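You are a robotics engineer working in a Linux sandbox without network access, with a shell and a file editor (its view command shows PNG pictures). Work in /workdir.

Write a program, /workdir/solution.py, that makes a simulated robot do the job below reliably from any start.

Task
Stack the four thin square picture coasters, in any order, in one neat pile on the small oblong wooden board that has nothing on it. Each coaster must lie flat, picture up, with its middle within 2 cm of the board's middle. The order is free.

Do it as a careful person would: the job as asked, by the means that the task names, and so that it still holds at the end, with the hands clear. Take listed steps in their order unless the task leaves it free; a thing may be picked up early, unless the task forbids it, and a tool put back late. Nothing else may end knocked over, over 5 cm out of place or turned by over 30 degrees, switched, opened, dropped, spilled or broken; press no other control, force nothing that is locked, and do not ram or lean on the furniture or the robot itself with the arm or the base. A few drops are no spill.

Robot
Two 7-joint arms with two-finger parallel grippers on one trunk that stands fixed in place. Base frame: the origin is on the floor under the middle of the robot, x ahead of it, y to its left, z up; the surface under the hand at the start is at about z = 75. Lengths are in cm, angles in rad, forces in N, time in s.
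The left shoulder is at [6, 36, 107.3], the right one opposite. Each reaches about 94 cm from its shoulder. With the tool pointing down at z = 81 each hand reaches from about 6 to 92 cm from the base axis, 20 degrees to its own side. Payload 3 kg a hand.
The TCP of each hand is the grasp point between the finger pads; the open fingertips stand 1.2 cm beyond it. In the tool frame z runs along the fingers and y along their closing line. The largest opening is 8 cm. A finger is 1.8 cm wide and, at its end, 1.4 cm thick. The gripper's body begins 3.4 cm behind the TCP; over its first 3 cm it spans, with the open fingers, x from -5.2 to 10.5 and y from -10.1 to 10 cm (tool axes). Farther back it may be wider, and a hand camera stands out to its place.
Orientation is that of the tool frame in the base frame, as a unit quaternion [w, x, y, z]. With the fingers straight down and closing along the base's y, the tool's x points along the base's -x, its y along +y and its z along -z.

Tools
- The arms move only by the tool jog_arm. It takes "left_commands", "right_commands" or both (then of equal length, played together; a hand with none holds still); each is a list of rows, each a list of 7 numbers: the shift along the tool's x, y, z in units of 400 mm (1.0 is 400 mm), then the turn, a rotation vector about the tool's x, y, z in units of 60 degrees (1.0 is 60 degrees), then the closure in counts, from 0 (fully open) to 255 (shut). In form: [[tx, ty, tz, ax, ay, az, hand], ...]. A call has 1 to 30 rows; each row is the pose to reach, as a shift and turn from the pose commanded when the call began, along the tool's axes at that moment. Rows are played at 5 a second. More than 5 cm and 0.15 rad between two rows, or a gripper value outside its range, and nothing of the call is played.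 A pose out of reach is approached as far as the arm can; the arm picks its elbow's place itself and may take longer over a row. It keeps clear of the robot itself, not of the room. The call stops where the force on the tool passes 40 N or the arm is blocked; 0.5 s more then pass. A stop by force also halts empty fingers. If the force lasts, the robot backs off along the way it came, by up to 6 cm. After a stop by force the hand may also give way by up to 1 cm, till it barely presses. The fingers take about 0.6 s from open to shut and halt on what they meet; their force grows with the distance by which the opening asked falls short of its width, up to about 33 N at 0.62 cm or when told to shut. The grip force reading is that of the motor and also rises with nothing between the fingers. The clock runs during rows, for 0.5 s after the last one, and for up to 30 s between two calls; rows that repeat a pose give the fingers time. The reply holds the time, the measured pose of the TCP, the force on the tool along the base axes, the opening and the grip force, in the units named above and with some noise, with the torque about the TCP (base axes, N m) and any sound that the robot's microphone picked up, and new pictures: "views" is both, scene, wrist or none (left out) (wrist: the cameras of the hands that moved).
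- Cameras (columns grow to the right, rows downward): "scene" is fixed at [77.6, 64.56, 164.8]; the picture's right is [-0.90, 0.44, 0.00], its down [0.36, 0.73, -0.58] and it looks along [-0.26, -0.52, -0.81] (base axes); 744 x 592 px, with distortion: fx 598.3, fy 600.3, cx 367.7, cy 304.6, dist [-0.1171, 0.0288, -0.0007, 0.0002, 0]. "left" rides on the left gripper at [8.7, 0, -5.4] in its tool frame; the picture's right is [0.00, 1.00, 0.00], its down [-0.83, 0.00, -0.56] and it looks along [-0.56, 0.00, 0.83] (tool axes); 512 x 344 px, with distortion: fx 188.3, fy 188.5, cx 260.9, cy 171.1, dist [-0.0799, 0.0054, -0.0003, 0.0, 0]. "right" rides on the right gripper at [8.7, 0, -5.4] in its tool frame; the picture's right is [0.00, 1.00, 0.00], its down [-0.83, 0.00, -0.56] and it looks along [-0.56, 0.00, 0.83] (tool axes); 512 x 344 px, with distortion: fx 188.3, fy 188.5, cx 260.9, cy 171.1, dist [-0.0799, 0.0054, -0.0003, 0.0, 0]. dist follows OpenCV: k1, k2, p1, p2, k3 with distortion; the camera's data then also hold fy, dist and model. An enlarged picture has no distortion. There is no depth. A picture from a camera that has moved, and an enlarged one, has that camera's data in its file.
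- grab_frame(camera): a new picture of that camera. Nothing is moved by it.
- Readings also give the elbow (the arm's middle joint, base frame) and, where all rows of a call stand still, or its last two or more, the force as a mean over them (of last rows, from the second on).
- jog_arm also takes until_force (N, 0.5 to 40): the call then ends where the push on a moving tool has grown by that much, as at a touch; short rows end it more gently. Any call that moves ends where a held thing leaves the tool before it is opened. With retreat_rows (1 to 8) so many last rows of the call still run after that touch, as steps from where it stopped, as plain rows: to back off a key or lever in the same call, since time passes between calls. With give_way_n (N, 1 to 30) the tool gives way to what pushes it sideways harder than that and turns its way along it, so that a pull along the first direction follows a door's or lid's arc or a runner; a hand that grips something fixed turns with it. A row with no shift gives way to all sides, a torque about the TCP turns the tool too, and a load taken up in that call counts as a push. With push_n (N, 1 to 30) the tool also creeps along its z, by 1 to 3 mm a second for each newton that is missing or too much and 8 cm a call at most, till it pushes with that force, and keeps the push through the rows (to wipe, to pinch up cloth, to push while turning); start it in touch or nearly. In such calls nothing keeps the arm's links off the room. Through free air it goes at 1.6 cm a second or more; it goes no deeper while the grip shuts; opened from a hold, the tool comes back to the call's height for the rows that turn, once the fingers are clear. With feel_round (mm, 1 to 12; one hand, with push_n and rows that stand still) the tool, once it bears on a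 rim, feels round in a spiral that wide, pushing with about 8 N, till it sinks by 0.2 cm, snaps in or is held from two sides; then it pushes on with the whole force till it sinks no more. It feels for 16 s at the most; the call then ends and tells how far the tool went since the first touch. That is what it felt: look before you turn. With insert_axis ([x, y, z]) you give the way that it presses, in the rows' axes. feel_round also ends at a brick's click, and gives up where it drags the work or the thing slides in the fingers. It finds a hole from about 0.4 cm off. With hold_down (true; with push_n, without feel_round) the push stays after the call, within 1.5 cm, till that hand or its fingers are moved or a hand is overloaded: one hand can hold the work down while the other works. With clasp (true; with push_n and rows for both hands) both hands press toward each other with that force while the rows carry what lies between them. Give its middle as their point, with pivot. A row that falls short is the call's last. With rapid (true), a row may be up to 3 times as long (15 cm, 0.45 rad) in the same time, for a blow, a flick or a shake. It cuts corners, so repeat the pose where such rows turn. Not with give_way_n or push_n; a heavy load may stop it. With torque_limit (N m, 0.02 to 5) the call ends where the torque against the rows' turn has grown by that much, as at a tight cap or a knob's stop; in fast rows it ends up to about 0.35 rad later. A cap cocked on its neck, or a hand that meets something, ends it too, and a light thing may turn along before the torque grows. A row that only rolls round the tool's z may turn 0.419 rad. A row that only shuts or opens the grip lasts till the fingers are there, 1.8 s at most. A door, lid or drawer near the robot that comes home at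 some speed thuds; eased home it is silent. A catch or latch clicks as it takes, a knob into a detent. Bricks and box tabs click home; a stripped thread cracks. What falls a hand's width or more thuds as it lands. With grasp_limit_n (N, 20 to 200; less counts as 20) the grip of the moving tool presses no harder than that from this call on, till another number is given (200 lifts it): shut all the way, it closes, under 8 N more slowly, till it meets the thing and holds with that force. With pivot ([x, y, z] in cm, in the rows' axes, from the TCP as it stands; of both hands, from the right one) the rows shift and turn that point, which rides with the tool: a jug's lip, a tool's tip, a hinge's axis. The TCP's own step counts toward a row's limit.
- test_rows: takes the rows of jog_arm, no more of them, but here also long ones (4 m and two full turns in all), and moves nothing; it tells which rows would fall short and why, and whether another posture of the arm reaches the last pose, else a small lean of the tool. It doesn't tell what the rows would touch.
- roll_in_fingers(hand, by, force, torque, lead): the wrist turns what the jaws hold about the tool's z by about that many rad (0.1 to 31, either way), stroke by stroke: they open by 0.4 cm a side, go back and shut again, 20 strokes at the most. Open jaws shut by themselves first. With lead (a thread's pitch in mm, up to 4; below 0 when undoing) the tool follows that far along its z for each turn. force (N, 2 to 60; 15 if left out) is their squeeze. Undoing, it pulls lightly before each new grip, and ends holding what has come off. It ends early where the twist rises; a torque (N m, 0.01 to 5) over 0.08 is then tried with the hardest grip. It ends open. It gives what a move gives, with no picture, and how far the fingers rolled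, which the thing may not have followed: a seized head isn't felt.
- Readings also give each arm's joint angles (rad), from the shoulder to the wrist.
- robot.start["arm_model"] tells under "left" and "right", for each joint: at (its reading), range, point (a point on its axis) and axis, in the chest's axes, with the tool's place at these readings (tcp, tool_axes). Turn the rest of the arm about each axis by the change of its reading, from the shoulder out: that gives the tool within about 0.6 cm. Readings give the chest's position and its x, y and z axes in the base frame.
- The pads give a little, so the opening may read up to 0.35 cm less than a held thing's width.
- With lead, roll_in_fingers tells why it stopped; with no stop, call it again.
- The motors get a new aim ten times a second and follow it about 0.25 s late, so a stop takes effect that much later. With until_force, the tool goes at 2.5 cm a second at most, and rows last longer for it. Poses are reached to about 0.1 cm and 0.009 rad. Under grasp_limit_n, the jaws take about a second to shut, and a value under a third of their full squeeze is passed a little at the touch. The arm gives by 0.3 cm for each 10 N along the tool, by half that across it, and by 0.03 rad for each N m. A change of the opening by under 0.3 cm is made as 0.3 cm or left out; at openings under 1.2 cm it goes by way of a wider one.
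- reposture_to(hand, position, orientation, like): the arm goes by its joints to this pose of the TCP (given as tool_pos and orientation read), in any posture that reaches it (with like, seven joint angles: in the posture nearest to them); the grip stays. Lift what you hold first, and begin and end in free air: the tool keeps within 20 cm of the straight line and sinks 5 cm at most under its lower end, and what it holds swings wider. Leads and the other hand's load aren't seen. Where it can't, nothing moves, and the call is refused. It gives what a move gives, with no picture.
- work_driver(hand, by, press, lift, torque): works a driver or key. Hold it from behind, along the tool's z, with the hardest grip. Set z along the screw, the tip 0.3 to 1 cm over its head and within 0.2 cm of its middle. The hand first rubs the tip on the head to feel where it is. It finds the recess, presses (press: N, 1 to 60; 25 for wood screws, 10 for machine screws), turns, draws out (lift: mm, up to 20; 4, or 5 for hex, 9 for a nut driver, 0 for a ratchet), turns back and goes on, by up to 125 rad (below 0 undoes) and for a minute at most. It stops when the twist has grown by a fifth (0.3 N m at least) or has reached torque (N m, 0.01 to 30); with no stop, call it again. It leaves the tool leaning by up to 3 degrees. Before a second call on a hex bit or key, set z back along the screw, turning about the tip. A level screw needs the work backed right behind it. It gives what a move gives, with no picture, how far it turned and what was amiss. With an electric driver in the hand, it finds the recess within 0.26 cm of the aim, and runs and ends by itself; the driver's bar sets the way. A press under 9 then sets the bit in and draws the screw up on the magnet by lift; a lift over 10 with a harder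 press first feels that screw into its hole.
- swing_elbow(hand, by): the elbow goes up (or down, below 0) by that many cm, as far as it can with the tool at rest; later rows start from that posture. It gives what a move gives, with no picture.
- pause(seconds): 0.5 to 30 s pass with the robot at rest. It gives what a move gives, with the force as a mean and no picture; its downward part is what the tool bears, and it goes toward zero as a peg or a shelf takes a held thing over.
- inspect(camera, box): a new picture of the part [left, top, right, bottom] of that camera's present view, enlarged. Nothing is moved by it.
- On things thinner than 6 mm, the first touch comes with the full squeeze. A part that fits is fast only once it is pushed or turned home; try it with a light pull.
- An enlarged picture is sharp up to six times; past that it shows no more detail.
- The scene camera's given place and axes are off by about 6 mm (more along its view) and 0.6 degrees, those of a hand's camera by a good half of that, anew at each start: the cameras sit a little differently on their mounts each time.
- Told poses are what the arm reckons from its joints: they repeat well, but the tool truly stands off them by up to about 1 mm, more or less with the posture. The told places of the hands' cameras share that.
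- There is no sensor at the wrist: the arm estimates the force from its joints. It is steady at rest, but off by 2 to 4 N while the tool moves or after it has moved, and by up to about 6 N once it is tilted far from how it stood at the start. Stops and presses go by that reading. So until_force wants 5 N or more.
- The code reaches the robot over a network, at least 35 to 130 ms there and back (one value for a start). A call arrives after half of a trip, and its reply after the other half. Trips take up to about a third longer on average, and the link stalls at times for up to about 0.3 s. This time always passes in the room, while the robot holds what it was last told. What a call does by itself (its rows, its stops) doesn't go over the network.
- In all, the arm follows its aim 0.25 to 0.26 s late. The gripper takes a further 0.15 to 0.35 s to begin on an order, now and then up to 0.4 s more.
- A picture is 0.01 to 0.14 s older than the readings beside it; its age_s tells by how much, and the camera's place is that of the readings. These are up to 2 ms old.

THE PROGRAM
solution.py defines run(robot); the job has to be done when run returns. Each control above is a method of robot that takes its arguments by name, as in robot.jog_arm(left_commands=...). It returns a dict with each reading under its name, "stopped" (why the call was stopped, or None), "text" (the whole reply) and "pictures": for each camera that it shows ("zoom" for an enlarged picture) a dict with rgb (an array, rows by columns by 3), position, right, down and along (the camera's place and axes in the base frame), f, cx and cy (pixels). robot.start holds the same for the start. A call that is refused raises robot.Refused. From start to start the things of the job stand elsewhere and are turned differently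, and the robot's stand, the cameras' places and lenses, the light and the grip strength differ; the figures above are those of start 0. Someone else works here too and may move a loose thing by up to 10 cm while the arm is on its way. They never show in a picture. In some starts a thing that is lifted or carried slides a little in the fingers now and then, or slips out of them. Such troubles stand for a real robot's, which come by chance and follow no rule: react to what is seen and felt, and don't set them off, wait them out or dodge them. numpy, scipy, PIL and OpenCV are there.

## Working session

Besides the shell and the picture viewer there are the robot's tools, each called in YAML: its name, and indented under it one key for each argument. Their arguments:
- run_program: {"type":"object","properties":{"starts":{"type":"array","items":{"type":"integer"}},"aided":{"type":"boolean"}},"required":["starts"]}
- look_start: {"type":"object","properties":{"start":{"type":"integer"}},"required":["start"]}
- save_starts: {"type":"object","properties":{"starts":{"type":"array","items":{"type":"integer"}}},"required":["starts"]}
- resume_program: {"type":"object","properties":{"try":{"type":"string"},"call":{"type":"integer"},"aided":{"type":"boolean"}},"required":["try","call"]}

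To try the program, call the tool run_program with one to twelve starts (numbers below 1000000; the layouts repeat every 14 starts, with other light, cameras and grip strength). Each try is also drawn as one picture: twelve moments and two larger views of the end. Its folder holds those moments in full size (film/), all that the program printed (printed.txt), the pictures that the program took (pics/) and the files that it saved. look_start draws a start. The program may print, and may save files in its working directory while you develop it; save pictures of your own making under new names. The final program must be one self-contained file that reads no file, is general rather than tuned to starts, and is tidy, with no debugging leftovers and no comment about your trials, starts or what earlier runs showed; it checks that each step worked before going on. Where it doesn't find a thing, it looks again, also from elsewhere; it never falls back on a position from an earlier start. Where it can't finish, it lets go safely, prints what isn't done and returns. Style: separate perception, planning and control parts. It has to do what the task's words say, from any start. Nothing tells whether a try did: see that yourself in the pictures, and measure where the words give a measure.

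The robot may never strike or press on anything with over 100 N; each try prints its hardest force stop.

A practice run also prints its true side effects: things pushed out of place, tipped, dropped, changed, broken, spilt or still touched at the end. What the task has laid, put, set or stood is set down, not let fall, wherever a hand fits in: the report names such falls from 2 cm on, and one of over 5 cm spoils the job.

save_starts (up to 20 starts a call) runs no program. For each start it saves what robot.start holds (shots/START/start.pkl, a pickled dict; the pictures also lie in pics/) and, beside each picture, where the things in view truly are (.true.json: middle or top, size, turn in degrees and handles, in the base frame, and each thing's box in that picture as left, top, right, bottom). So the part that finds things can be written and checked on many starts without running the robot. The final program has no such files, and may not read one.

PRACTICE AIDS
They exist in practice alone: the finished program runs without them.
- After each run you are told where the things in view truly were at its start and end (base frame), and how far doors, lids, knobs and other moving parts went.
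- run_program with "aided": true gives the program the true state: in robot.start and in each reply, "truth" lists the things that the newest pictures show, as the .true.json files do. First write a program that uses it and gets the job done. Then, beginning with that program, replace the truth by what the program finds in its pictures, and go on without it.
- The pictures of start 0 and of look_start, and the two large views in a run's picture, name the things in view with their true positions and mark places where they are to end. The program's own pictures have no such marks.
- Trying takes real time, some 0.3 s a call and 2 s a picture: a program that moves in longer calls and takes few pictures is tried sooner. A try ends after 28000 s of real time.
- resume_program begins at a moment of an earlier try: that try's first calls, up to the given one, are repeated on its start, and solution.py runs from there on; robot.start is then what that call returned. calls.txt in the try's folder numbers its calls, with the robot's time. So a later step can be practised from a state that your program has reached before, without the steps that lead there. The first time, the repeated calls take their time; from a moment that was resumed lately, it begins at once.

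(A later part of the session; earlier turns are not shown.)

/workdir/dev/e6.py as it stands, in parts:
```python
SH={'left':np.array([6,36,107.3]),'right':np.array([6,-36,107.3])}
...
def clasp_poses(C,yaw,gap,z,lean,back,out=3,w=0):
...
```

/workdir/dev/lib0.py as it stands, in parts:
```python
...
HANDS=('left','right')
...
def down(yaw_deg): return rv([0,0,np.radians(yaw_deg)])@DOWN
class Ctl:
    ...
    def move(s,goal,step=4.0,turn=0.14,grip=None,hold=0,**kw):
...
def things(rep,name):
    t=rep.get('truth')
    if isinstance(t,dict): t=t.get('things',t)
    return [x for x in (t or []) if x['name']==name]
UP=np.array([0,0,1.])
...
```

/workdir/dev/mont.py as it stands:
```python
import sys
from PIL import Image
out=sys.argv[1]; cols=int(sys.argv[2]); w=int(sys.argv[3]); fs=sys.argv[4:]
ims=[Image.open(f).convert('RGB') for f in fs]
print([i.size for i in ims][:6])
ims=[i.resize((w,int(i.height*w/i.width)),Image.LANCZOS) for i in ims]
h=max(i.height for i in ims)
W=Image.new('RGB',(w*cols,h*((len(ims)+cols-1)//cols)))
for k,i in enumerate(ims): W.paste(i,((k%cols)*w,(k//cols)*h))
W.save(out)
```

```bash
cd /workdir; cat > dev/anamap.py <<'E'
import glob,json,re
M={}
for f in glob.glob('runs/007_*/log.txt'):
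    for l in open(f):
        if l.startswith('MAP'):
            x,y,lean,out,sg,t,txt=json.loads(l[4:])
            rows=[int(m) for m in re.findall(r'\(row (\d+):',txt)]
            why=re.findall(r'\(row \d+: ([^;]*);',txt)
            r=min(rows) if rows else None
            k='' if not why else ('A' if 'other arm' in why[0] else why[0][:12])
            M[x,y,lean,out,sg]=(70 if r is None else (r-3)*5,k)
for lean in (0,20):
  for out in (3,6):
    print('lean',lean,'out',out)
    for x in (42,52,62,72,80):
        print(x,' | '.join('%4s%-3s..%4s%-3s'%(-M.get((x,y,lean,out,-1),(999,''))[0],M.get((x,y,lean,out,-1),(0,''))[1][:3],M.get((x,y,lean,out,1),(999,''))[0],M.get((x,y,lean,out,1),(0,''))[1][:3]) for y in (24,12,0,-12,-24)))
print(set(v[1] for v in M.values()))
E
python3 dev/anamap.py; cat runs/007_start28/pics/001_left.json
```

```text
lean 0 out 3
42  -70   ..  70    |  -70   ..  65A   |  -70   ..  70    |  -70   ..  70    |    5A  ..  -5A  
52  -70   ..  70    |  -70   ..  70    |  -70   ..  40A   |  -70   ..  65A   |  -70   ..   0A  
62  -70   ..  25A   |  -70   ..  40A   |  -70   ..  70    |  -55A  ..  55A   |  -25A  ..  -5A  
72   10the.. -10the |  -45A  ..  20A   |  -25joi..  70    |  -20the..  -5A   |   10the.. -10the
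80   10the.. -10the |   10A  .. -10the |    5A  ..  -5A   |   10the.. -10the |   10the.. -10the
lean 0 out 6
42  -70   ..  70    |  -70   ..  70    |  -70   ..  55A   |  -70   ..  25A   |    5A  ..  -5A  
52  -70   ..  60A   |  -70   ..  70    |  -70   ..  45A   |  -70   ..  25A   |  -60A  ..  -5A  
62  -70   ..  30A   |  -70   ..  50A   |  -70   ..  70    |  -70   ..  70    |  -30the..  70   
72    5A  ..  -5the |  -70   ..  20A   |  -65the..  70    |  -20the..  70    |    5the..  -5the
80   10the.. -10the |   10the.. -10the |    5A  ..   5the |   10the.. -10the |   10the.. -10the
lean 20 out 3
42  -60A  ..  70    |  -70   ..  70    |  -70   ..  70    |  -70   ..  70    |    5A  ..  -5A  
52  -70   ..  70    |  -70   ..  70    |  -70   ..  65A   |  -70   ..  70    |    5A  ..  -5A  
62  -60the..  70    |  -70   ..  55A   |  -60A  ..  60A   |  -70   ..  35A   |    5A  ..  -5A  
72  -20the..  30A   |  -70   ..  40A   |  -70   ..  35A   |  -70   ..  20A   |  -30the..  -5A  
80    5the..  -5A   |  -40the..  30A   |  -40joi..  60the |    5A  ..  -5A   |    5the..  -5the
lean 20 out 6
42    5A  ..  -5A   |  -70   ..  70    |  -70   ..  70    |  -70   ..  70    |    5A  ..  -5A  
52  -70   ..  70    |  -65A  ..  70    |  -70   ..  65A   |  -70   ..  45A   |    5A  ..  -5A  
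62  -70   ..  70    |  -70   ..  55A   |  -65A  ..  50A   |  -70   ..  30A   |    5A  ..  -5A  
72  -30the..  30A   |  -50A  ..  45A   |  -55A  ..  35A   |  -70   ..  20A   |  -30the..  -5A  
80    5the..  -5A   |  -50the..  30A   |  -40A  ..  40A   |  -30the..  15A   |    5the..  -5the
{'A', '', 'the arm is s', 'joint 1, 2 a'}
{"position": [35.33, 24.92, 117.29], "right": [-0.0022, 1.0, 0.0008], "down": [0.8245, 0.0015, 0.5659], "along": [0.5659, 0.0019, -0.8245], "f": 188.3, "cx": 260.9, "cy": 171.1, "fy": 188.5, "dist": [-0.0799, 0.0054, -0.0003, 0.0, 0], "model": "radial", "age_s": 0.042}
```

```bash
cd /workdir; d=runs/007_start39/pics; python3 dev/mont.py my/m.png 3 520 $d/000_{scene,left,right}.png $d/001_{scene,left,right}.png $d/003_{scene,left,right}.png $d/004_{scene,left,right}.png
```

```text
[(744, 592), (512, 344), (512, 344), (744, 592), (512, 344), (512, 344)]
```

View /workdir/my/m.png

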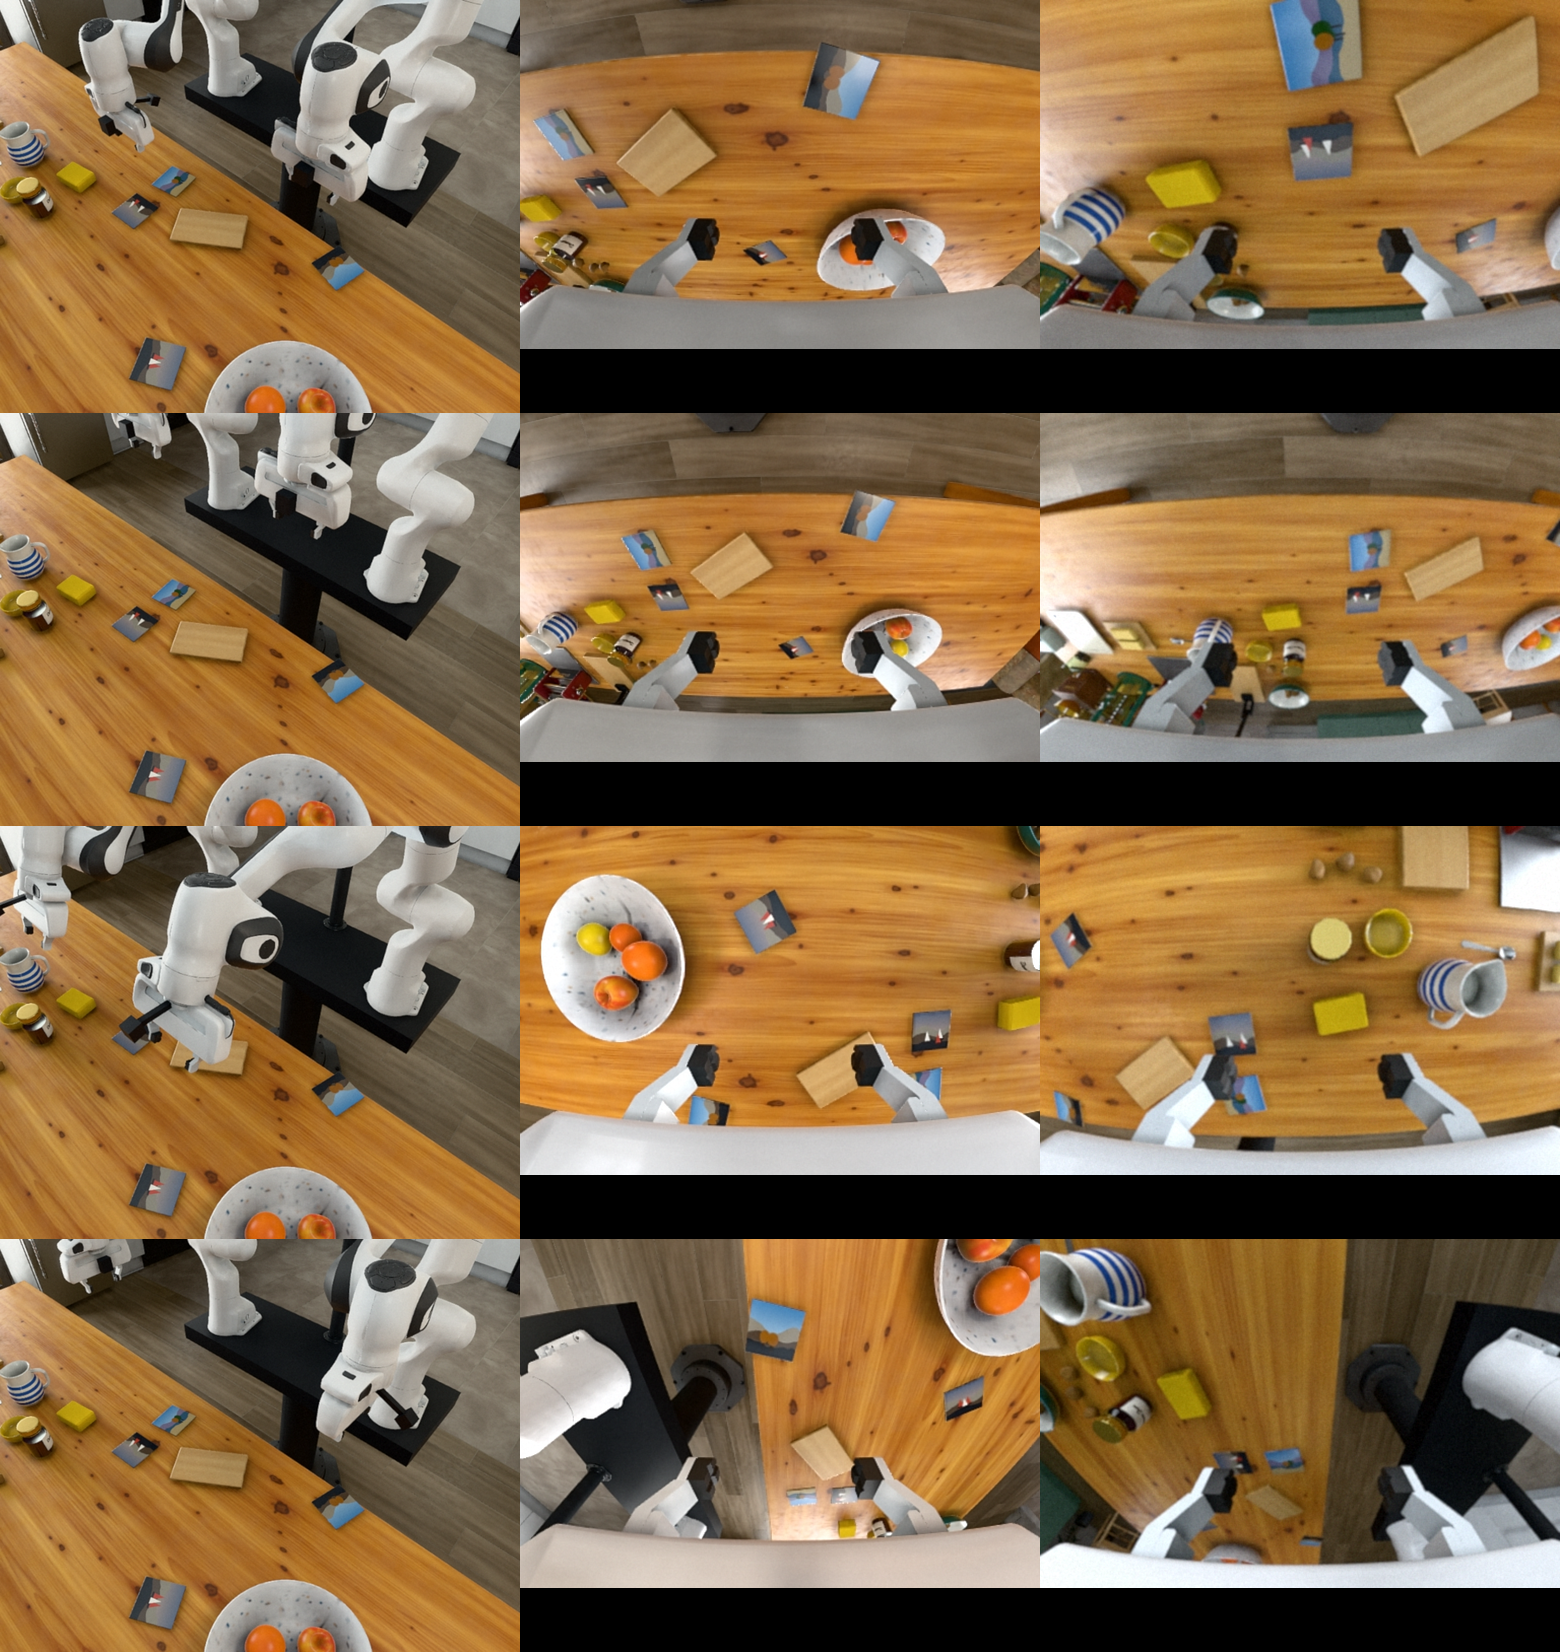

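```bash
cd /workdir; d=runs/007_start28/pics; e=runs/007_start37/pics; ls $e | tail -9; python3 dev/mont.py my/m.png 3 520 $d/025_{scene,left,right}.png $d/026_{scene,left,right}.png $d/027_{scene,left,right}.png
python3 - <<'E'
import json,glob
for s in range(14):
    T={}
    for f in glob.glob(f'/workdir/shots/{s}/pics/*.true.json'):
        t=json.load(open(f)); t=t.get('things',t) if isinstance(t,dict) else t
        for x in t:
            c=x.get('centre') or x.get('top')
            if c: T[(x['name'],round(c[0]),round(c[1]))]=x.get('yaw')
    print(s,'B',[(k[1],k[2],v) for k,v in T.items() if k[0]=='fruit board'],'C',[(k[1],k[2],round((v+45)%90-45)) for k,v in T.items() if k[0]=='coaster'],[(k[0][:6],k[1],k[2]) for k,v in T.items() if any(w in k[0] for w in('bowl','sponge','jam','jug'))])
E
```

```text
024_right.png
024_scene.json
024_scene.png
025_left.json
025_left.png
025_right.json
025_right.png
025_scene.json
025_scene.png
[(744, 592), (512, 344), (512, 344), (744, 592), (512, 344), (512, 344)]
0 B [(59, 5, -78.0)] C [(56, -14, -28), (55, 45, -9), (80, -18, -4), (72, 30, -19)] [('table ', 78, -37)]
1 B [(82, -6, -11.0)] C [(48, -16, -21), (56, 20, -12), (80, -25, -20), (54, -1, -4)] [('table ', 68, -47), ('damson', 82, -44), ('speckl', 78, 42)]
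2 B [(71, 0, 151.0)] C [(59, -42, -42), (52, 37, -24), (52, -23, 19), (69, 18, 7)] [('table ', 78, -42), ('damson', 92, -39)]
3 B [(58, 7, 20.0)] C [(61, -36, 22), (62, 45, 19), (62, -9, 21), (78, 6, -4)] [('table ', 78, -37), ('damson', 92, -34)]
4 B [(80, -7, -169.0)] C [(45, -11, -1), (41, 27, -8), (61, -26, 3), (46, 2, -10)] [('table ', 64, -42), ('damson', 77, -39), ('speckl', 73, 48), ('cream ', 68, -62)]
5 B [(59, -1, 16.0)] C [(63, -27, -21), (52, 18, -8), (87, -18, -13), (87, 6, 28)] [('table ', 78, -32)]
6 B [(52, 2, 178.0)] C [(47, -30, -28), (52, 41, -14), (63, -41, -10), (88, 20, -45)] [('table ', 74, -42), ('damson', 87, -39)]
7 B [(74, -3, 3.0)] C [(56, -13, 3), (60, 18, 31), (78, -17, 9), (83, 26, -36)] [('table ', 78, -37)]
8 B [(84, 4, 143.0)] C [(42, -42, 20), (45, 38, 41), (67, -15, -22), (48, 23, -38)] [('table ', 68, -37), ('damson', 82, -34), ('speckl', 78, 52)]
9 B [(85, 0, 15.0)] C [(84, -28, 11), (48, 22, -31), (61, -44, 29), (64, -2, 6)] [('table ', 74, -42), ('damson', 87, -39), ('cream ', 78, -62), ('speckl', 83, 48)]
10 B [(53, 13, 132.0)] C [(65, -12, -11), (51, 36, 25), (80, -15, -4), (80, 13, 42)] [('table ', 74, -32), ('damson', 87, -29), ('cream ', 78, -52)]
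11 B [(59, 11, -56.0)] C [(54, -10, 10), (46, 43, -13), (69, -9, 5), (91, 29, 29)] [('table ', 74, -32)]
12 B [(66, 0, -7.0)] C [(50, -32, 17), (46, 18, -16), (60, -17, -11), (66, 20, -39)] [('table ', 74, -37), ('damson', 87, -34), ('cream ', 78, -57)]
13 B [(71, 12, 180.0)] C [(66, -42, -21), (52, 48, -30), (63, -29, 9), (89, 33, -6)] [('table ', 78, -32), ('damson', 92, -29), ('cream ', 83, -52)]
```

View /workdir/my/m.png

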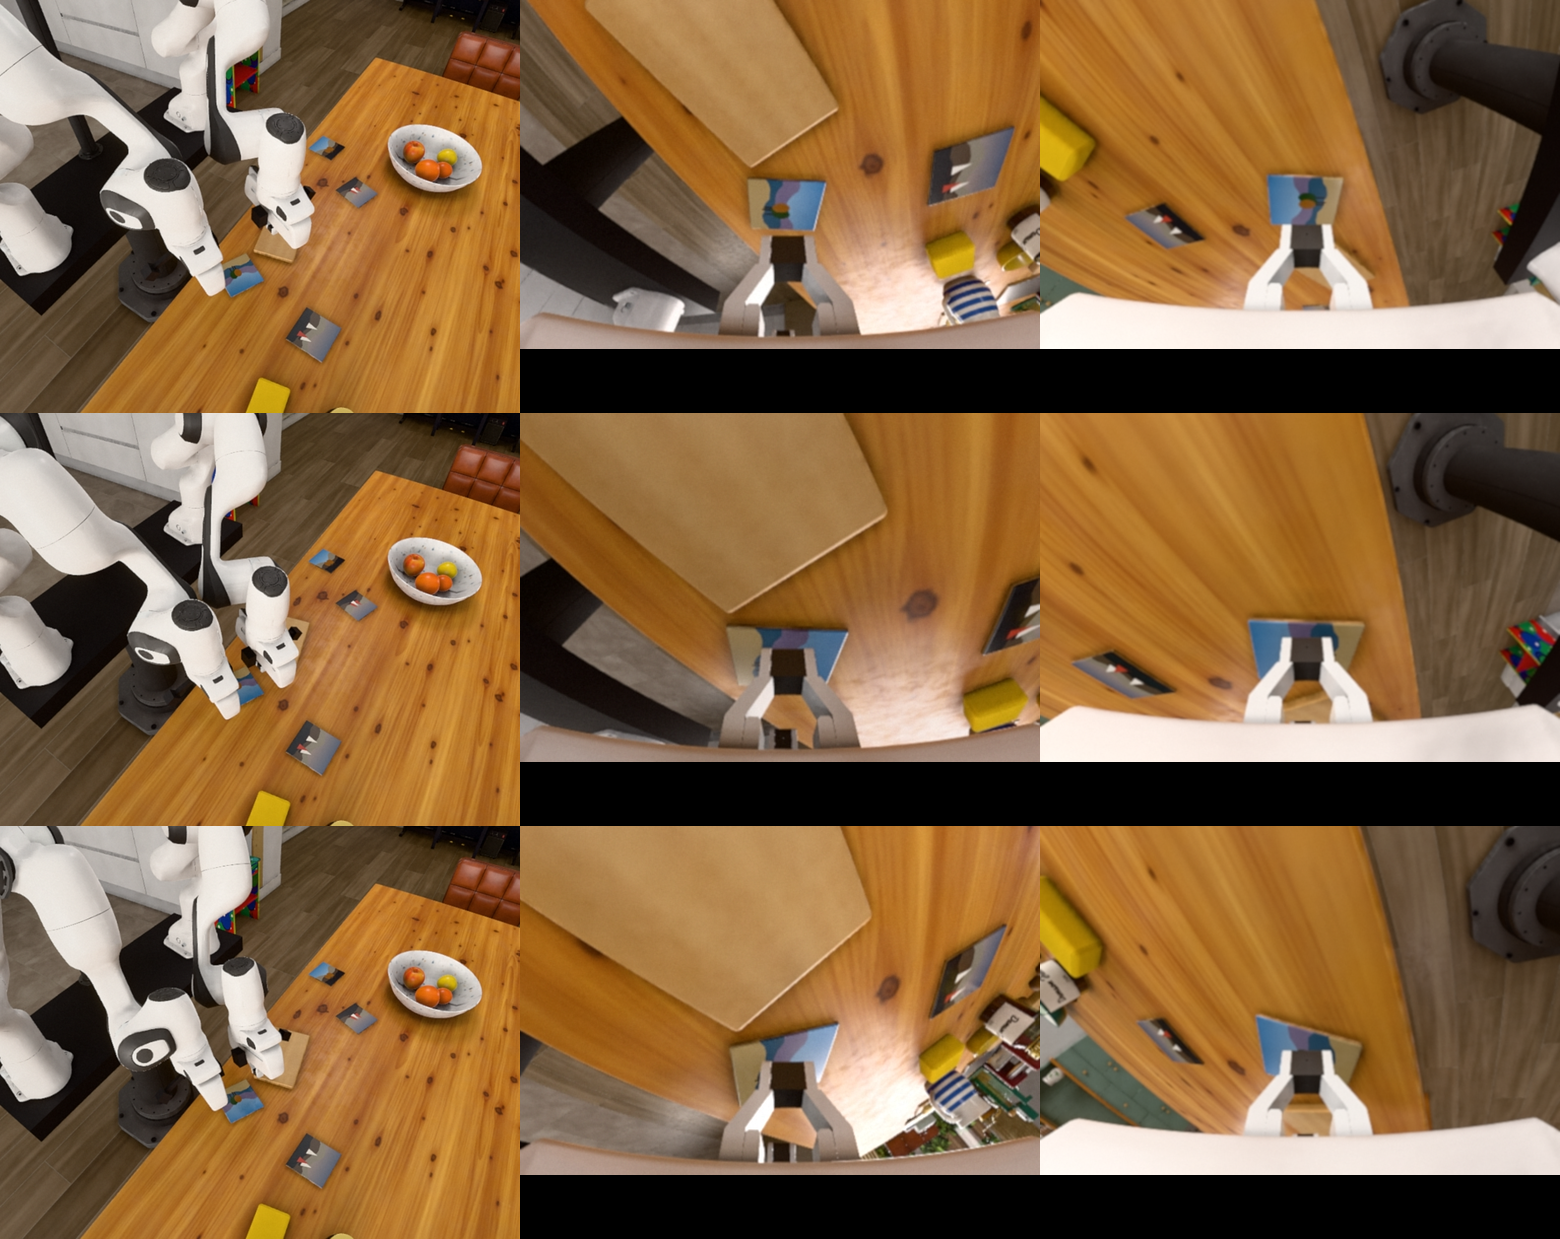

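```bash
cd /workdir; cat > dev/caps.py <<'E'
exec(open('dev/lib0.py').read()); exec(open('dev/e6.py').read().split('import json,re')[0])
def unit(v): return v/np.linalg.norm(v)
def arm(h,p,R,sw=0):
    z=R[:,2]; A=p-20.7*z; S=SH[h]; E=S+[0,0,30]
    for _ in range(8):
        u=unit((E-A)-((E-A)@z)*z); W=A+8.8*u
        d=np.linalg.norm(W-S); e=(W-S)/d; a=(32.66**2-39.28**2+d*d)/(2*d); r=np.sqrt(max(32.66**2-a*a,0))
        up=unit(UP-(UP@e)*e); side=np.cross(up,e)*(1 if h=='left' else -1)
        E=S+a*e+r*(up*np.cos(sw)+side*np.sin(sw))
    ax=np.cross(z,u)
    return A,W,E,ax,z
def spheres(h,p,R,sw):
    A,W,E,ax,z=arm(h,p,R,sw); f=unit(E-W)
    return {'col':([A+z*k for k in(-4,0,4,8)],4.4),'wr':([W,(A+W)/2],5.2),'bulge':([W+ax*8.6,W+ax*4.5],4.6),'fore':([W+f*k+ax*(8-k/3) for k in (6,12,18)]+[W+f*k for k in (8,16,24,32)],4.8)}
def clear(ps,sw=0):
    a,b=[spheres(h,*ps[h],sw) for h in HANDS]
    return min((np.linalg.norm(np.array(P)[:,None]-np.array(Q)[None],axis=2).min()-r-s,k[0]+l[0]) for k,(P,r) in a.items() for l,(Q,s) in b.items() if (k,l)!=('col','col'))
if __name__=='__main__':
  for lean,out,sw in ((0,3,0),(0,6,0),(20,6,0),(0,6,0.5)):
    print(lean,out,sw)
    for x in (42,52,62,72,80):
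        print(x,' | '.join(' '.join('%4.0f%s'%clear(clasp_poses([x,y],a,-0.4,75.1,lean,lean*.15,out),sw) for a in (-60,-30,0,30,60)) for y in (24,12,0,-12,-24)))
E
python3 dev/caps.py; grep -h 'MAP \[\(80\|72\), 0' runs/007_*/log.txt | cut -c1-420; grep -h -A3 'NOTE\|carry' runs/006_start{22,36}/printed.txt | cut -c1-400 | head -30
```

```text
0 3 0
42   -2wc    2wc    4wc    3wb   -1cb |    1wc    3wc    5wc    3wb   -2cb |    2wc    4wc    6wb    1cb   -4cb |    3wc    5wc    4wb   -1cb   -7cb |    3wc    4wb    0wb   -5cb   -7cb
52   -2wc    2wc    4wc    2wb   -2cb |    0wc    3wc    5wb    2wb   -4cb |    2wc    4wc    4wb    0cb   -5cb |    2wc    5wc    3wb   -2cb   -8cb |    3wc    4wb    0wb   -5cb   -7cb
62   -2wc    2wc    3wb    1wb   -3cb |   -0wc    3wc    4wb    0wb   -4cb |    1wc    4wc    3wb   -1wb   -6cb |    2wc    4wc    2wb   -2cb   -8cb |    3wc    3wb   -0wb   -5cb   -7cb
72   -2wc    2wc    3wb    0wb   -4cb |   -1wc    3wc    3wb   -0wb   -5cb |    1wc    3wc    2wb   -1wb   -7cb |    2wc    4wb    1wb   -3cb   -8cb |    2wc    2wb   -0wb   -5cb   -7cb
80   -2wc    2wc    2wb   -0wb   -4cb |   -1wc    3wc    2wb   -1wb   -6cb |    1wc    3wc    2wb   -2wb   -7cb |    2wc    3wb    1wb   -3wb   -8cb |    2fb    2wb   -1wb   -5cb   -7cb
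0 6 0
42   -0wc    3wc    5wc    3wb   -0cb |    2wc    5wc    7wc    3wb   -2cb |    4wc    6wc    6wb    1cb   -4cb |    5wc    7wc    3wb   -2cb   -6cb |    5wc    3wb   -0cb   -5cb   -5cb
52   -0wc    3wc    5wb    3wb   -1cb |    1wc    5wc    6wb    2wb   -3cb |    3wc    6wc    5wb    1cb   -5cb |    4wc    6wb    3wb   -2cb   -6cb |    5wc    4wb    1wb   -4cb   -5cf
62   -0wc    4wc    5wb    2wb   -2cb |    1wc    5wc    5wb    2wb   -4cb |    3wc    5wc    4wb    0cb   -5cb |    4wc    6wb    3wb   -2cb   -6cb |    5wc    4wb    1wb   -4cb   -6cf
72   -0wc    4wc    4wb    2wb   -3cb |    1wc    5wc    4wb    1wb   -4cb |    2wc    5wc    4wb   -0cb   -5cb |    4wc    5wb    2wb   -2cb   -6cb |    4fb    4wb    1wb   -4cb   -6cf
80   -0wc    4wc    4wb    1wb   -3cb |    1wc    5fb    4wb    1wb   -4cb |    2wc    5fb    3wb   -0cb   -5cb |    3wc    5wb    2wb   -2cb   -6cb |    3fb    3wb    1wb   -4cb   -5cb
20 6 0
42   -4fc   -3wc   -5bc    8wc   -3cb |   -3wc   -3wc    9wc    7cb   -6cb |   -2wc    1wc   10cw   -6cb   -4cb |    1wc    8wc    9cw   -3cw   -3cw |    4wc    8cw   -1cw   -3cw   -3cw
52   -4fc   -3wc   -1wc    6cb   -4cb |   -3wc   -1wc    9cw    3cb   -6cb |   -2wc    4wc    9cw   -4cb   -5cf |    1wc    6wc    9wc   -5cb   -3cw |    4wc    7wc   -4cb   -3cw   -4cf
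62   -5fc   -1wc    4wc    4cb   -4cb |   -3fc    1wc    8wc    1cb   -6cb |   -1wc    4wc    9cw   -3cb   -6cf |    1wc    6wc    7cb   -6cb   -5cf |    3wc    7wc   -2cb   -5cf   -5cf
72   -5fc    0wc    5wb    3cb   -4cb |   -2fc    2wc    7wc    1cb   -6cb |   -0wc    4wc    7wb   -2cb   -6cf |    2wc    6wc    4wb   -5cb   -7cf |    3wc    6wc   -0wb   -6cb   -6cf
80   -4fc    1wc    4wb    2wb   -5cb |   -1fc    3wc    5wb    1cb   -6cb |    1wc    5wc    5wb   -2cb   -6cb |    2wc    6wc    3wb   -5cb   -7cf |    3wc    6wc    0wb   -6cb   -8cf
0 6 0.5
42    4wc    7wc    9wc    8cw    2cb |    5wc    7wc    9wc    8cw    2cb |    6wc    8wc    9cw    8cb    1cb |    6wc    8wc    9cw    6cb   -0cb |    6wc    8wc    9cw    3cb   -3cb
52    3wc    6wc    8wc    7cb    0cb |    5wc    7wc    9wc    7cb    0cb |    5wc    7wc    9cw    6cb   -1cb |    5wc    8wc    9cw    4cb   -2cb |    5wc    8wc    8cb    2cb   -4cb
62    2wc    5wc    8wc    4cb   -2cb |    4wc    6wc    8wc    5cb   -2cb |    4wc    7wc    9cw    4cb   -3cb |    5wc    7wc    8cw    2cb   -4cb |    5wc    7wc    7wb    0cb   -5cb
72    1wc    5wc    7wb    3wb   -3cb |    2wc    6wc    7wb    2cb   -4cb |    3wc    6wc    7wb    2cb   -5cb |    4wc    6wc    6wb    0cb   -5cb |    4wc    7wc    4wb   -1cb   -6cb
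80   -0wc    4wc    5wb    2wb   -3cb |    1wc    5wc    5wb    1cb   -4cb |    2wc    5wc    5wb   -0cb   -5cb |    3wc    6wc    4wb   -1cb   -6cb |    4wc    6wb    3wb   -3cb   -5cb
MAP [80, 0, 0, 3, 1, 3.0, "left hand would fall short: row 2 (row 2: the arm would meet the other arm; short by 2.1 cm and 0.0 rad; another posture of the arm reaches the last pose)\nright hand would fall short: row 2, 4, 5, 6, 7, 8, 9, 10, 11, 12, 13, 14, 15, 16 (row 2: the arm would meet the other arm; short by 2.1 cm and 0.0 rad; no clear posture reaches the last pose from here)"]
MAP [80, 0, 0, 3, -1, 3.2, "left hand would fall short: row 2, 3, 4, 5, 6, 7, 8, 9, 10, 11, 12, 13, 14, 15, 16 (row 2: the arm would meet the other arm; short by 2.1 cm and 0.0 rad; no clear posture reaches the last pose from here)\nright hand would fall short: row 2 (row 2: the arm would meet the other arm; short by 2.1 cm and 0.0 rad; another posture of the arm reaches the last pose)"]
MAP [80, 0, 0, 6, 1, 2.4, "right hand would fall short: row 4, 5, 6, 7, 8, 9, 10, 11, 12, 13, 14, 15, 16 (row 4: the arm is stretched; short by 0.5 cm and 0.052 rad; no clear posture reaches the last pose from here)"]
MAP [80, 0, 0, 6, -1, 1.7, "left hand would fall short: row 2, 4, 5, 6, 7, 8, 9, 10, 11, 12, 13, 14, 15, 16 (row 2: the arm would meet the other arm; short by 2.1 cm and 0.0 rad; no clear posture reaches the last pose from here)"]
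MAP [80, 0, 20, 3, 1, 3.5, "right hand would fall short: row 15, 16 (row 15: the arm is stretched; short by 0.3 cm and 0.035 rad; no clear posture reaches the last pose from here)"]
MAP [80, 0, 20, 3, -1, 3.5, "left hand would fall short: row 11, 12, 13, 14, 15, 16 (row 11: joint 1, 2 at its end (1 is at the shoulder); short by 0.7 cm and 0.087 rad; no clear posture reaches the last pose from here)\nright hand would fall short: row 12, 13, 14, 15, 16 (row 12: the arm would meet the other arm; short by 0.5 cm and 0.087 rad; another posture of the arm reaches the last pose)"]
MAP [72, 0, 0, 6, 1, 2.0, "every row is in reach"]
MAP [72, 0, 0, 6, -1, 2.0, "left hand would fall short: row 16 (row 16: the arm is stretched; short by 0.4 cm and 0.035 rad; no clear posture reaches the last pose from here; it does with the tool turned by [0.175, -0.489, 0.0] rad about the base axes)"]
MAP [72, 0, 20, 3, 1, 2.3, "left hand would fall short: row 10 (row 10: the arm would meet the other arm; short by 0.3 cm and 0.052 rad; another posture of the arm reaches the last pose)"]
MAP [72, 0, 20, 3, -1, 2.3, "every row is in reach"]
MAP [72, 0, 20, 6, 1, 1.5, "left hand would fall short: row 10 (row 10: the arm would meet the other arm; short by 0.4 cm and 0.07 rad; another posture of the arm reaches the last pose)"]
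MAP [72, 0, 20, 6, -1, 1.6, "left hand would fall short: row 14 (row 14: the arm would meet the other arm; short by 0.5 cm and 0.07 rad; another posture of the arm reaches the last pose)"]
MAP [80, 0, 20, 6, 1, 3.6, "right hand would fall short: row 11, 15, 16 (row 11: the arm would meet the other arm; short by 0.3 cm and 0.052 rad; no clear posture reaches the last pose from here)"]
MAP [80, 0, 20, 6, -1, 2.5, "left hand would fall short: row 11, 15, 16 (row 11: the arm would meet the other arm; short by 0.3 cm and 0.052 rad; no clear posture reaches the last pose from here)"]
MAP [72, 0, 0, 3, 1, 1.4, "every row is in reach"]
MAP [72, 0, 0, 3, -1, 1.0, "left hand would fall short: row 8, 9, 10, 11, 12, 13, 14, 15, 16 (row 8: joint 1, 2 at its end (1 is at the shoulder); short by 0.7 cm and 0.122 rad; another posture of the arm reaches the last pose)"]
   NOTE ['right hand out of reach, approached as far as the arm can: row 25 (row 25: the arm would meet the other arm; short by 0.5 cm and 0.0 rad)']
RESYNC     t=20.0 l p=[83.76  9.53 78.98] err=[-0.65 -0.61 -0.07] rerr=[0.16 0.04 0.6 ] F=[-0.3 -0.1 -1.2] w=0.0 gf=20.7 stop=None
[-0.171, 1.503, 1.105, 0.88, -1.15, 1.023, -1.59]
RESYNC     t=20.0 r p=[77.02  0.37 79.  ] err=[-0.85 -1.1  -0.05] rerr=[-0.09 -0.12  0.91] F=[-2.6 -0.4 -1.4] w=0.0 gf=20.9 stop=None
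--
carry      t=20.0 l p=[83.76  9.53 78.98] err=[0. 0. 0.] rerr=[0. 0. 0.] F=[-0.3 -0.1 -1.2] w=0.0 gf=20.7 stop=None
carry      t=20.0 r p=[77.02  0.37 79.  ] err=[0. 0. 0.] rerr=[0. 0. 0.] F=[-2.6 -0.4 -1.4] w=0.0 gf=20.9 stop=None
([83.1, 3.0, 77.3], -37.0, 4) [-0.171, 1.503, 1.105, 0.88, -1.15, 1.023, -1.59] [0.513, 1.119, -0.014, 1.073, -0.264, 0.815, -0.258]
   NOTE ['right hand out of reach, approached as far as the arm can: row 1 (row 1: the arm would meet the other arm; short by 1.4 cm and 0.017 rad)']
RESYNC     t=20.9 l p=[84.5  10.1  78.68] err=[ 0.09 -0.04  0.78] rerr=[-0.17  0.27 -0.38] F=[-0.2 -0.5  0.2] w=0.0 gf=20.8 stop=None
[-0.141, 1.529, 1.112, 0.799, -1.129, 1.038, -1.655]
RESYNC     t=20.9 r p=[77.05  0.41 79.07] err=[-0.82 -1.06  1.17] rerr=[-0.14 -0.27  0.91] F=[-1.7  0.7 -1.1] w=0.0 gf=20.1 stop=None
--
   NOTE ['right hand out of reach, approached as far as the arm can: row 1 (row 1: the arm would meet the other arm; short by 1.6 cm and 0.017 rad)']
RESYNC     t=21.9 l p=[84.46 10.28 77.97] err=[ 0.6   0.1  -7.58] rerr=[ 0.1  -0.55 -1.27] F=[-0.1 -0.1  0.3] w=0.0 gf=20.3 stop=None
[-0.155, 1.529, 1.098, 0.826, -1.143, 1.009, -1.632]
RESYNC     t=21.9 r p=[77.07  0.49 78.93] err=[ 2.18  2.9  -6.62] rerr=[-0.09 -0.12 -0.59] F=[-1.7  0.8 -1.6] w=0.0 gf=20.8 stop=None
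--
   NOTE ['right hand out of reach, approached as far as the arm can: row 26 (row 26: the arm would meet the other arm; short by 0.5 cm and 0.0 rad)']
RESYNC     t=20.3 l p=[84.12  9.91 79.04] err=[-0.29 -0.23 -0.01] rerr=[0.09 0.23 0.26] F=[ 1.   1.8 -1.4] w=0.0 gf=15.4 stop=None
[-0.188, 1.581, 1.26, 0.84, -1.306, 1.093, -1.599]
RESYNC     t=20.3 r p=[77.33  0.82 79.06] err=[-0.54 -0.65  0.01] rerr=[-0.33 -0.06  0.26] F=[-2.  -3.  -1.2] w=0.0 gf=17.8 stop=None
--
carry      t=20.3 l p=[84.12  9.91 79.04] err=[0. 0. 0.] rerr=[0. 0. 0.] F=[ 1.   1.8 -1.4] w=0.0 gf=15.4 stop=None
carry      t=20.3 r p=[77.33  0.82 79.06] err=[0. 0. 0.] rerr=[0. 0. 0.] F=[-2.  -3.  -1.2] w=0.0 gf=17.8 stop=None
([83.4, 3.4, 77.4], -36.0, 4) [-0.188, 1.581, 1.26, 0.84, -1.306, 1.093, -1.599] [0.513, 1.147, -0.009, 1.016, -0.265, 0.85, -0.25]
   NOTE ['right hand out of reach, approached as far as the arm can: row 1 (row 1: the arm would meet the other arm; short by 0.8 cm and 0.0 rad)']
RESYNC     t=21.1 l p=[84.4  10.07 78.69] err=[-0.01 -0.07  0.79] rerr=[-0.38 -0.09 -0.31] F=[ 0.1 -0.6 -1. ] w=0.0 gf=15.7 stop=None
[-0.182, 1.593, 1.262, 0.819, -1.302, 1.084, -1.623]
RESYNC     t=21.1 r p=[77.41  0.9  79.  ] err=[-0.46 -0.57  1.1 ] rerr=[-0.17 -0.11  0.28] F=[ 0.5 -1.6 -2.2] w=0.0 gf=18.3 stop=None
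```

```bash
cd /workdir; grep -h -A2 '^carry.* l p' runs/006_start{1,15,9,23}/printed.txt | grep '^(' ; python3 - <<'E'
import pickle
d=pickle.load(open('/workdir/shots/0/start.pkl','rb'))
for h in ('left','right'):
    print(h,d['arm_model'][h])
E
sed -n '1,/^import json,re/p' dev/e6.py > dev/e7.py; cat >> dev/e7.py <<'E'
def run(robot):
    c=Ctl(robot)
    log=open('log.txt','w')
    def L(*a): print(*a,file=log); log.flush()
    b=things(robot.start,'fruit board')[0]
    lay=int(np.argmin([abs(b['centre'][0]-x)+abs(b['centre'][1]-y) for x,y in [(59.2,4.7),(82.4,-5.8),(70.8,.2),(57.9,7.4)]]))
    out=[0,3,6,9][lay]
    c.move({h:([55,30*s,100],down(-s*90)) for h,s in (('left',1),('right',-1))},grip={'left':255,'right':255})
    gaps=[3,2]+list(np.arange(1.5,-4.6,-0.25))
    for x,y,lean in ((55,0,0),(55,20,0),(55,-20,0),(70,0,0),(70,0,15),(84,4,15)):
        for yaw in (0,-30,30,-50):
            seq=[clasp_poses([x,y],yaw/2,15,90,lean,lean*.25,out),clasp_poses([x,y],yaw,6,77,lean,lean*.25,out)]+[clasp_poses([x,y],yaw,g,77,lean,lean*.25,out) for g in gaps]
            t=robot.test_rows(**{h+'_commands':c.rows(h,[p[h] for p in seq]) for h in HANDS})['text']
            res=[]
            for l in t.split('\n'):
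                m=re.match(r'(\w+) hand would fall short: row ([\d, ]+) \(row \d+: ([^;]*)',l)
                if m: res.append((m[1][0],[([15,6]+gaps)[int(k)-1].__float__() for k in m[2].split(',')][:6],m[3][-9:]))
            L(out,(x,y,lean,yaw),res)
    for x,y,lean,yaw in ((58,0,0,0),(58,0,0,-40),(58,0,0,40),(58,-20,0,0)):
        for g in (5,1,-0.4):
            c.move(clasp_poses([x,y],yaw,g+(0.6 if out==0 else 0),88,lean,0,out),step=3)
            L('J',(x,y,lean,yaw,g),c.last['clock'],c.last['left_elbow'],c.last['right_elbow'],c.last['stopped'],'short' in c.last['text'])
        c.move(clasp_poses([x,y],yaw,5,88,lean,0,out))
E
cat dev/lib0.py dev/e7.py > solution.py
```

```text
([82.4, -5.8, 77.5], 79.0, 2) [0.293, 1.264, 0.283, 0.901, -0.447, 0.67, -1.115] [0.131, 1.014, 0.255, 1.353, -0.651, 0.532, -0.613]
([82.4, -5.8, 77.5], 79.0, 2) [0.284, 1.269, 0.3, 0.892, -0.464, 0.684, -1.105] [0.145, 1.011, 0.236, 1.356, -0.628, 0.529, -0.625]
([57.0, -4.2, 75.2], 7.0, 0) [-0.019, 1.3, 0.794, 1.037, -1.098, 0.948, -0.449] [0.234, 1.223, 0.248, 0.934, -0.269, 0.761, -1.358]
([85.0, 0.2, 77.4], 14.0, 3) [0.298, 1.126, 0.162, 1.117, -0.52, 0.646, -0.579] [0.155, 1.253, 0.377, 0.953, -0.499, 0.654, -1.258]
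left {'at': [0.03054, -0.11362, 0.06807, 2.47208, 0.01187, 0.78313, 0.09006], 'range': [[-2.86234, 2.86234], [-1.72788, 1.72788], [-2.86234, 2.86234], [0.10472, 3.03687], [-2.86234, 2.86234], [-0.57596, 3.12414], [-3.64774, 2.07694]], 'point': [[6.0, 36.0, 0.0], [6.0, 36.0, 0.0], [2.42, 36.11, 31.4], [10.57, 35.3, 32.33], [43.36, 32.24, 10.93], [43.36, 32.24, 10.93], [52.13, 31.44, 0.23]], 'axis': [[0.0, 0.0, -1.0], [0.0305, 0.9995, 0.0], [0.1134, -0.0035, -0.9935], [0.0979, 0.9952, 0.0077], [-0.7025, 0.0636, 0.7089], [0.0896, 0.996, -0.0007], [0.0002, 0.0007, 1.0]], 'slides': [False, False, False, False, False, False, False], 'tcp': [52.13, 31.44, -9.77], 'tool_axes': [[-1.0, -0.0004, 0.0002], [-0.0004, 1.0, -0.0007], [-0.0002, -0.0007, -1.0]]}
right {'at': [0.32533, -0.01396, 0.1316, 2.35148, 0.00227, 0.8039, 0.45571], 'range': [[-2.86234, 2.86234], [-1.72788, 1.72788], [-2.86234, 2.86234], [0.10472, 3.03687], [-2.86234, 2.86234], [-0.57596, 3.12414], [-3.64774, 2.07694]], 'point': [[6.0, -36.0, 0.0], [6.0, -36.0, 0.0], [5.58, -36.14, 31.6], [12.99, -32.5, 31.71], [42.96, -17.81, 11.01], [42.96, -17.81, 11.01], [50.86, -13.95, 0.31]], 'axis': [[0.0, 0.0, 1.0], [-0.3195, 0.9476, 0.0], [-0.0132, -0.0044, 0.9999], [-0.4411, 0.8975, -0.0018], [0.6468, 0.3165, -0.6939], [-0.4396, 0.8982, -0.0002], [0.0, -0.0002, -1.0]], 'slides': [False, False, False, False, False, False, False], 'tcp': [50.86, -13.95, -9.69], 'tool_axes': [[-1.0, 0.0004, 0.0], [0.0004, 1.0, -0.0002], [0.0, -0.0002, -1.0]]}
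```

run_program:
  starts: [0,1,2,3]
  aided: true

```text
start 0: the program ran to its end; ended at 27 s after 41 calls; force stops 0; side effects: none; picture: runs/008_start0/film.png
truly, at the start (base frame, cm): coaster middle [56.4, -13.5, 75.2], turned -118.0 degrees; fruit board middle [59.2, 4.7, 75.6], turned -78.0 degrees; coaster middle [54.8, 44.6, 75.2], turned 81.0 degrees; coaster middle [79.6, -17.5, 75.2], turned -94.0 degrees; coaster middle [71.5, 29.9, 75.2], turned -109.0 degrees; table sponge middle [78.5, -37.0, 76.7]; apple middle [82.2, 54.4, 78.9], turned 132.0 degrees; orange middle [88.4, 47.1, 79.2], turned 134.0 degrees
truly, at the end (base frame, cm): coaster middle [56.4, -13.5, 75.2], turned -118.0 degrees; fruit board middle [59.2, 4.7, 75.6], turned -78.0 degrees; coaster middle [54.8, 44.6, 75.2], turned 81.0 degrees; coaster middle [79.6, -17.5, 75.2], turned -94.0 degrees; coaster middle [71.5, 29.9, 75.2], turned -109.0 degrees; table sponge middle [78.5, -37.0, 76.7]; lid middle [92.0, -34.0, 84.9], turned -100.0 degrees; damson jam jar middle [92.0, -34.0, 80.1], turned -100.0 degrees; cream jug middle [82.6, -57.2, 81.0], turned 150.0 degrees; shell dish middle [94.0, -46.0, 76.5], turned 90.0 degrees
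   NOTE ['left hand out of reach, approached as far as the arm can: row 2 (row 2: the arm would meet the other arm; short by 1.0 cm and 0.0 rad)']
RESYNC     t=19.2 l p=[52.7   6.31 89.23] err=[-0.64  0.76  0.03] rerr=[ 0.1  -0.05 -0.05] F=[ 0.  -0.5 -1. ] w=0.0 gf=25.6 stop=None
[-0.126, 0.365, 0.691, 2.196, -0.368, 0.695, -0.052]
RESYNC     t=19.2 r p=[62.68 -5.59 89.2 ] err=[ 0.02 -0.04  0.  ] rerr=[-0.16  0.2  -0.05] F=[ 0.9  0.1 -0.9] w=0.0 gf=24.4 stop=None
[0.323, 0.51, 0.185, 1.845, -0.126, 0.801, -1.695]
   NOTE ['left hand out of reach, approached as far as the arm can: row 1 (row 1: the arm would meet the other arm; short by 1.4 cm and 0.0 rad)']
RESYNC     t=20.4 l p=[53.31  5.55 89.13] err=[-0.93  1.07 -0.07] rerr=[ 0.1  -0.05 -0.05] F=[ 0.8 -0.3 -0.2] w=0.0 gf=25.4 stop=None
[-0.105, 0.391, 0.681, 2.161, -0.382, 0.709, -0.038]
RESYNC     t=20.4 r p=[61.76 -4.49 89.18] err=[-0.   -0.01 -0.02] rerr=[ 0.31 -0.15  0.05] F=[-0.1 -0.5  0.5] w=0.0 gf=24.7 stop=None
[0.162, 0.527, 0.382, 1.861, -0.262, 0.799, -1.588]

start 1: the program ran to its end; ended at 28 s after 41 calls; force stops 0; side effects: none; picture: runs/008_start1/film.png
truly, at the start (base frame, cm): coaster middle [48.0, -16.4, 75.2], turned 69.0 degrees; fruit board middle [82.4, -5.8, 75.6], turned -11.0 degrees; coaster middle [56.1, 20.5, 75.2], turned 168.0 degrees; coaster middle [80.2, -24.7, 75.2], turned -20.0 degrees; coaster middle [53.9, -1.4, 75.2], turned 86.0 degrees; table sponge middle [68.5, -47.0, 76.7]; lid middle [82.0, -44.0, 84.9], turned -100.0 degrees; damson jam jar middle [82.0, -44.0, 80.1], turned -100.0 degrees; orange middle [78.3, 37.1, 79.2], turned 134.0 degrees; apple middle [72.2, 44.5, 78.9], turned 132.0 degrees; speckled bowl middle [78.2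, 42.5, 79.1], turned 90.0 degrees; clementine middle [82.9, 42.0, 78.2], turned 129.0 degrees; shell dish middle [84.0, -56.0, 76.5], turned 90.0 degrees; walnut middle [96.2, -42.6, 76.3], turned -17.0 degrees
truly, at the end (base frame, cm): coaster middle [48.0, -16.4, 75.2], turned 69.0 degrees; fruit board middle [82.4, -5.8, 75.6], turned -11.0 degrees; coaster middle [56.1, 20.5, 75.2], turned 168.0 degrees; coaster middle [80.2, -24.7, 75.2], turned -20.0 degrees; coaster middle [53.9, -1.4, 75.2], turned 86.0 degrees; table sponge middle [68.5, -47.0, 76.7]; lid middle [82.0, -44.0, 84.9], turned -100.0 degrees; damson jam jar middle [82.0, -44.0, 80.1], turned -100.0 degrees; shell dish middle [84.0, -56.0, 76.5], turned 90.0 degrees; cream jug middle [72.6, -67.2, 81.0], turned 150.0 degrees; walnut middle [96.2, -42.6, 76.3], turned -17.0 degrees
   NOTE ['left hand out of reach, approached as far as the arm can: row 1 (row 1: the arm would meet the other arm; short by 1.2 cm and 0.0 rad)']
RESYNC     t=22.0 l p=[53.83  4.97 89.29] err=[-0.76  0.9   0.04] rerr=[-0.06  0.12 -0.06] F=[-0.9 -0.3 -1.1] w=0.0 gf=24.2 stop=None
[0.04, 0.353, 0.531, 2.178, -0.271, 0.625, -0.119]
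RESYNC     t=22.0 r p=[61.43 -4.13 89.29] err=[ 0.02 -0.06  0.04] rerr=[ 0.06 -0.12 -0.06] F=[ 0.8 -1.5  0.1] w=0.0 gf=21.9 stop=None
[0.119, 0.536, 0.428, 1.855, -0.225, 0.812, -1.616]

start 2: the program ran to its end; ended at 25 s after 41 calls; force stops 0; side effects: none; picture: runs/008_start2/film.png
truly, at the start (base frame, cm): coaster middle [58.7, -42.4, 75.2], turned 48.0 degrees; fruit board middle [70.8, 0.2, 75.6], turned 151.0 degrees; coaster middle [52.2, 36.6, 75.2], turned -114.0 degrees; coaster middle [52.4, -23.4, 75.2], turned -71.0 degrees; coaster middle [68.6, 17.5, 75.2], turned 7.0 degrees; table sponge middle [78.5, -42.0, 76.7]; lid middle [92.0, -39.0, 84.9], turned -100.0 degrees; damson jam jar middle [92.0, -39.0, 80.1], turned -100.0 degrees
truly, at the end (base frame, cm): coaster middle [58.7, -42.4, 75.2], turned 48.0 degrees; fruit board middle [70.8, 0.2, 75.6], turned 151.0 degrees; coaster middle [52.2, 36.6, 75.2], turned -114.0 degrees; coaster middle [52.4, -23.4, 75.2], turned -71.0 degrees; coaster middle [68.6, 17.5, 75.2], turned 7.0 degrees; table sponge middle [78.5, -42.0, 76.7]; lid middle [92.0, -39.0, 84.9], turned -100.0 degrees; damson jam jar middle [92.0, -39.0, 80.1], turned -100.0 degrees; cream jug middle [82.6, -62.2, 81.0], turned 150.0 degrees; shell dish middle [94.0, -51.0, 76.5], turned 90.0 degrees

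start 3: the program ran to its end; ended at 30 s after 41 calls; force stops 0; side effects: none; picture: runs/008_start3/film.png
truly, at the start (base frame, cm): coaster middle [61.0, -36.3, 75.2], turned -68.0 degrees; fruit board middle [57.9, 7.4, 75.6], turned 20.0 degrees; coaster middle [61.6, 45.1, 75.2], turned -71.0 degrees; coaster middle [62.4, -9.4, 75.2], turned 21.0 degrees; coaster middle [78.5, 6.1, 75.2], turned -4.0 degrees; table sponge middle [78.5, -37.0, 76.7]; lid middle [92.0, -34.0, 84.9], turned -100.0 degrees; damson jam jar middle [92.0, -34.0, 80.1], turned -100.0 degrees
truly, at the end (base frame, cm): coaster middle [61.0, -36.3, 75.2], turned -68.0 degrees; fruit board middle [57.9, 7.4, 75.6], turned 20.0 degrees; coaster middle [61.6, 45.1, 75.2], turned -71.0 degrees; coaster middle [62.4, -9.4, 75.2], turned 21.0 degrees; coaster middle [78.5, 6.1, 75.2], turned -4.0 degrees; table sponge middle [78.5, -37.0, 76.7]; lid middle [92.0, -34.0, 84.9], turned -100.0 degrees; damson jam jar middle [92.0, -34.0, 80.1], turned -100.0 degrees; cream jug middle [82.6, -57.2, 81.0], turned 150.0 degrees; shell dish middle [94.0, -46.0, 76.5], turned 90.0 degrees
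```

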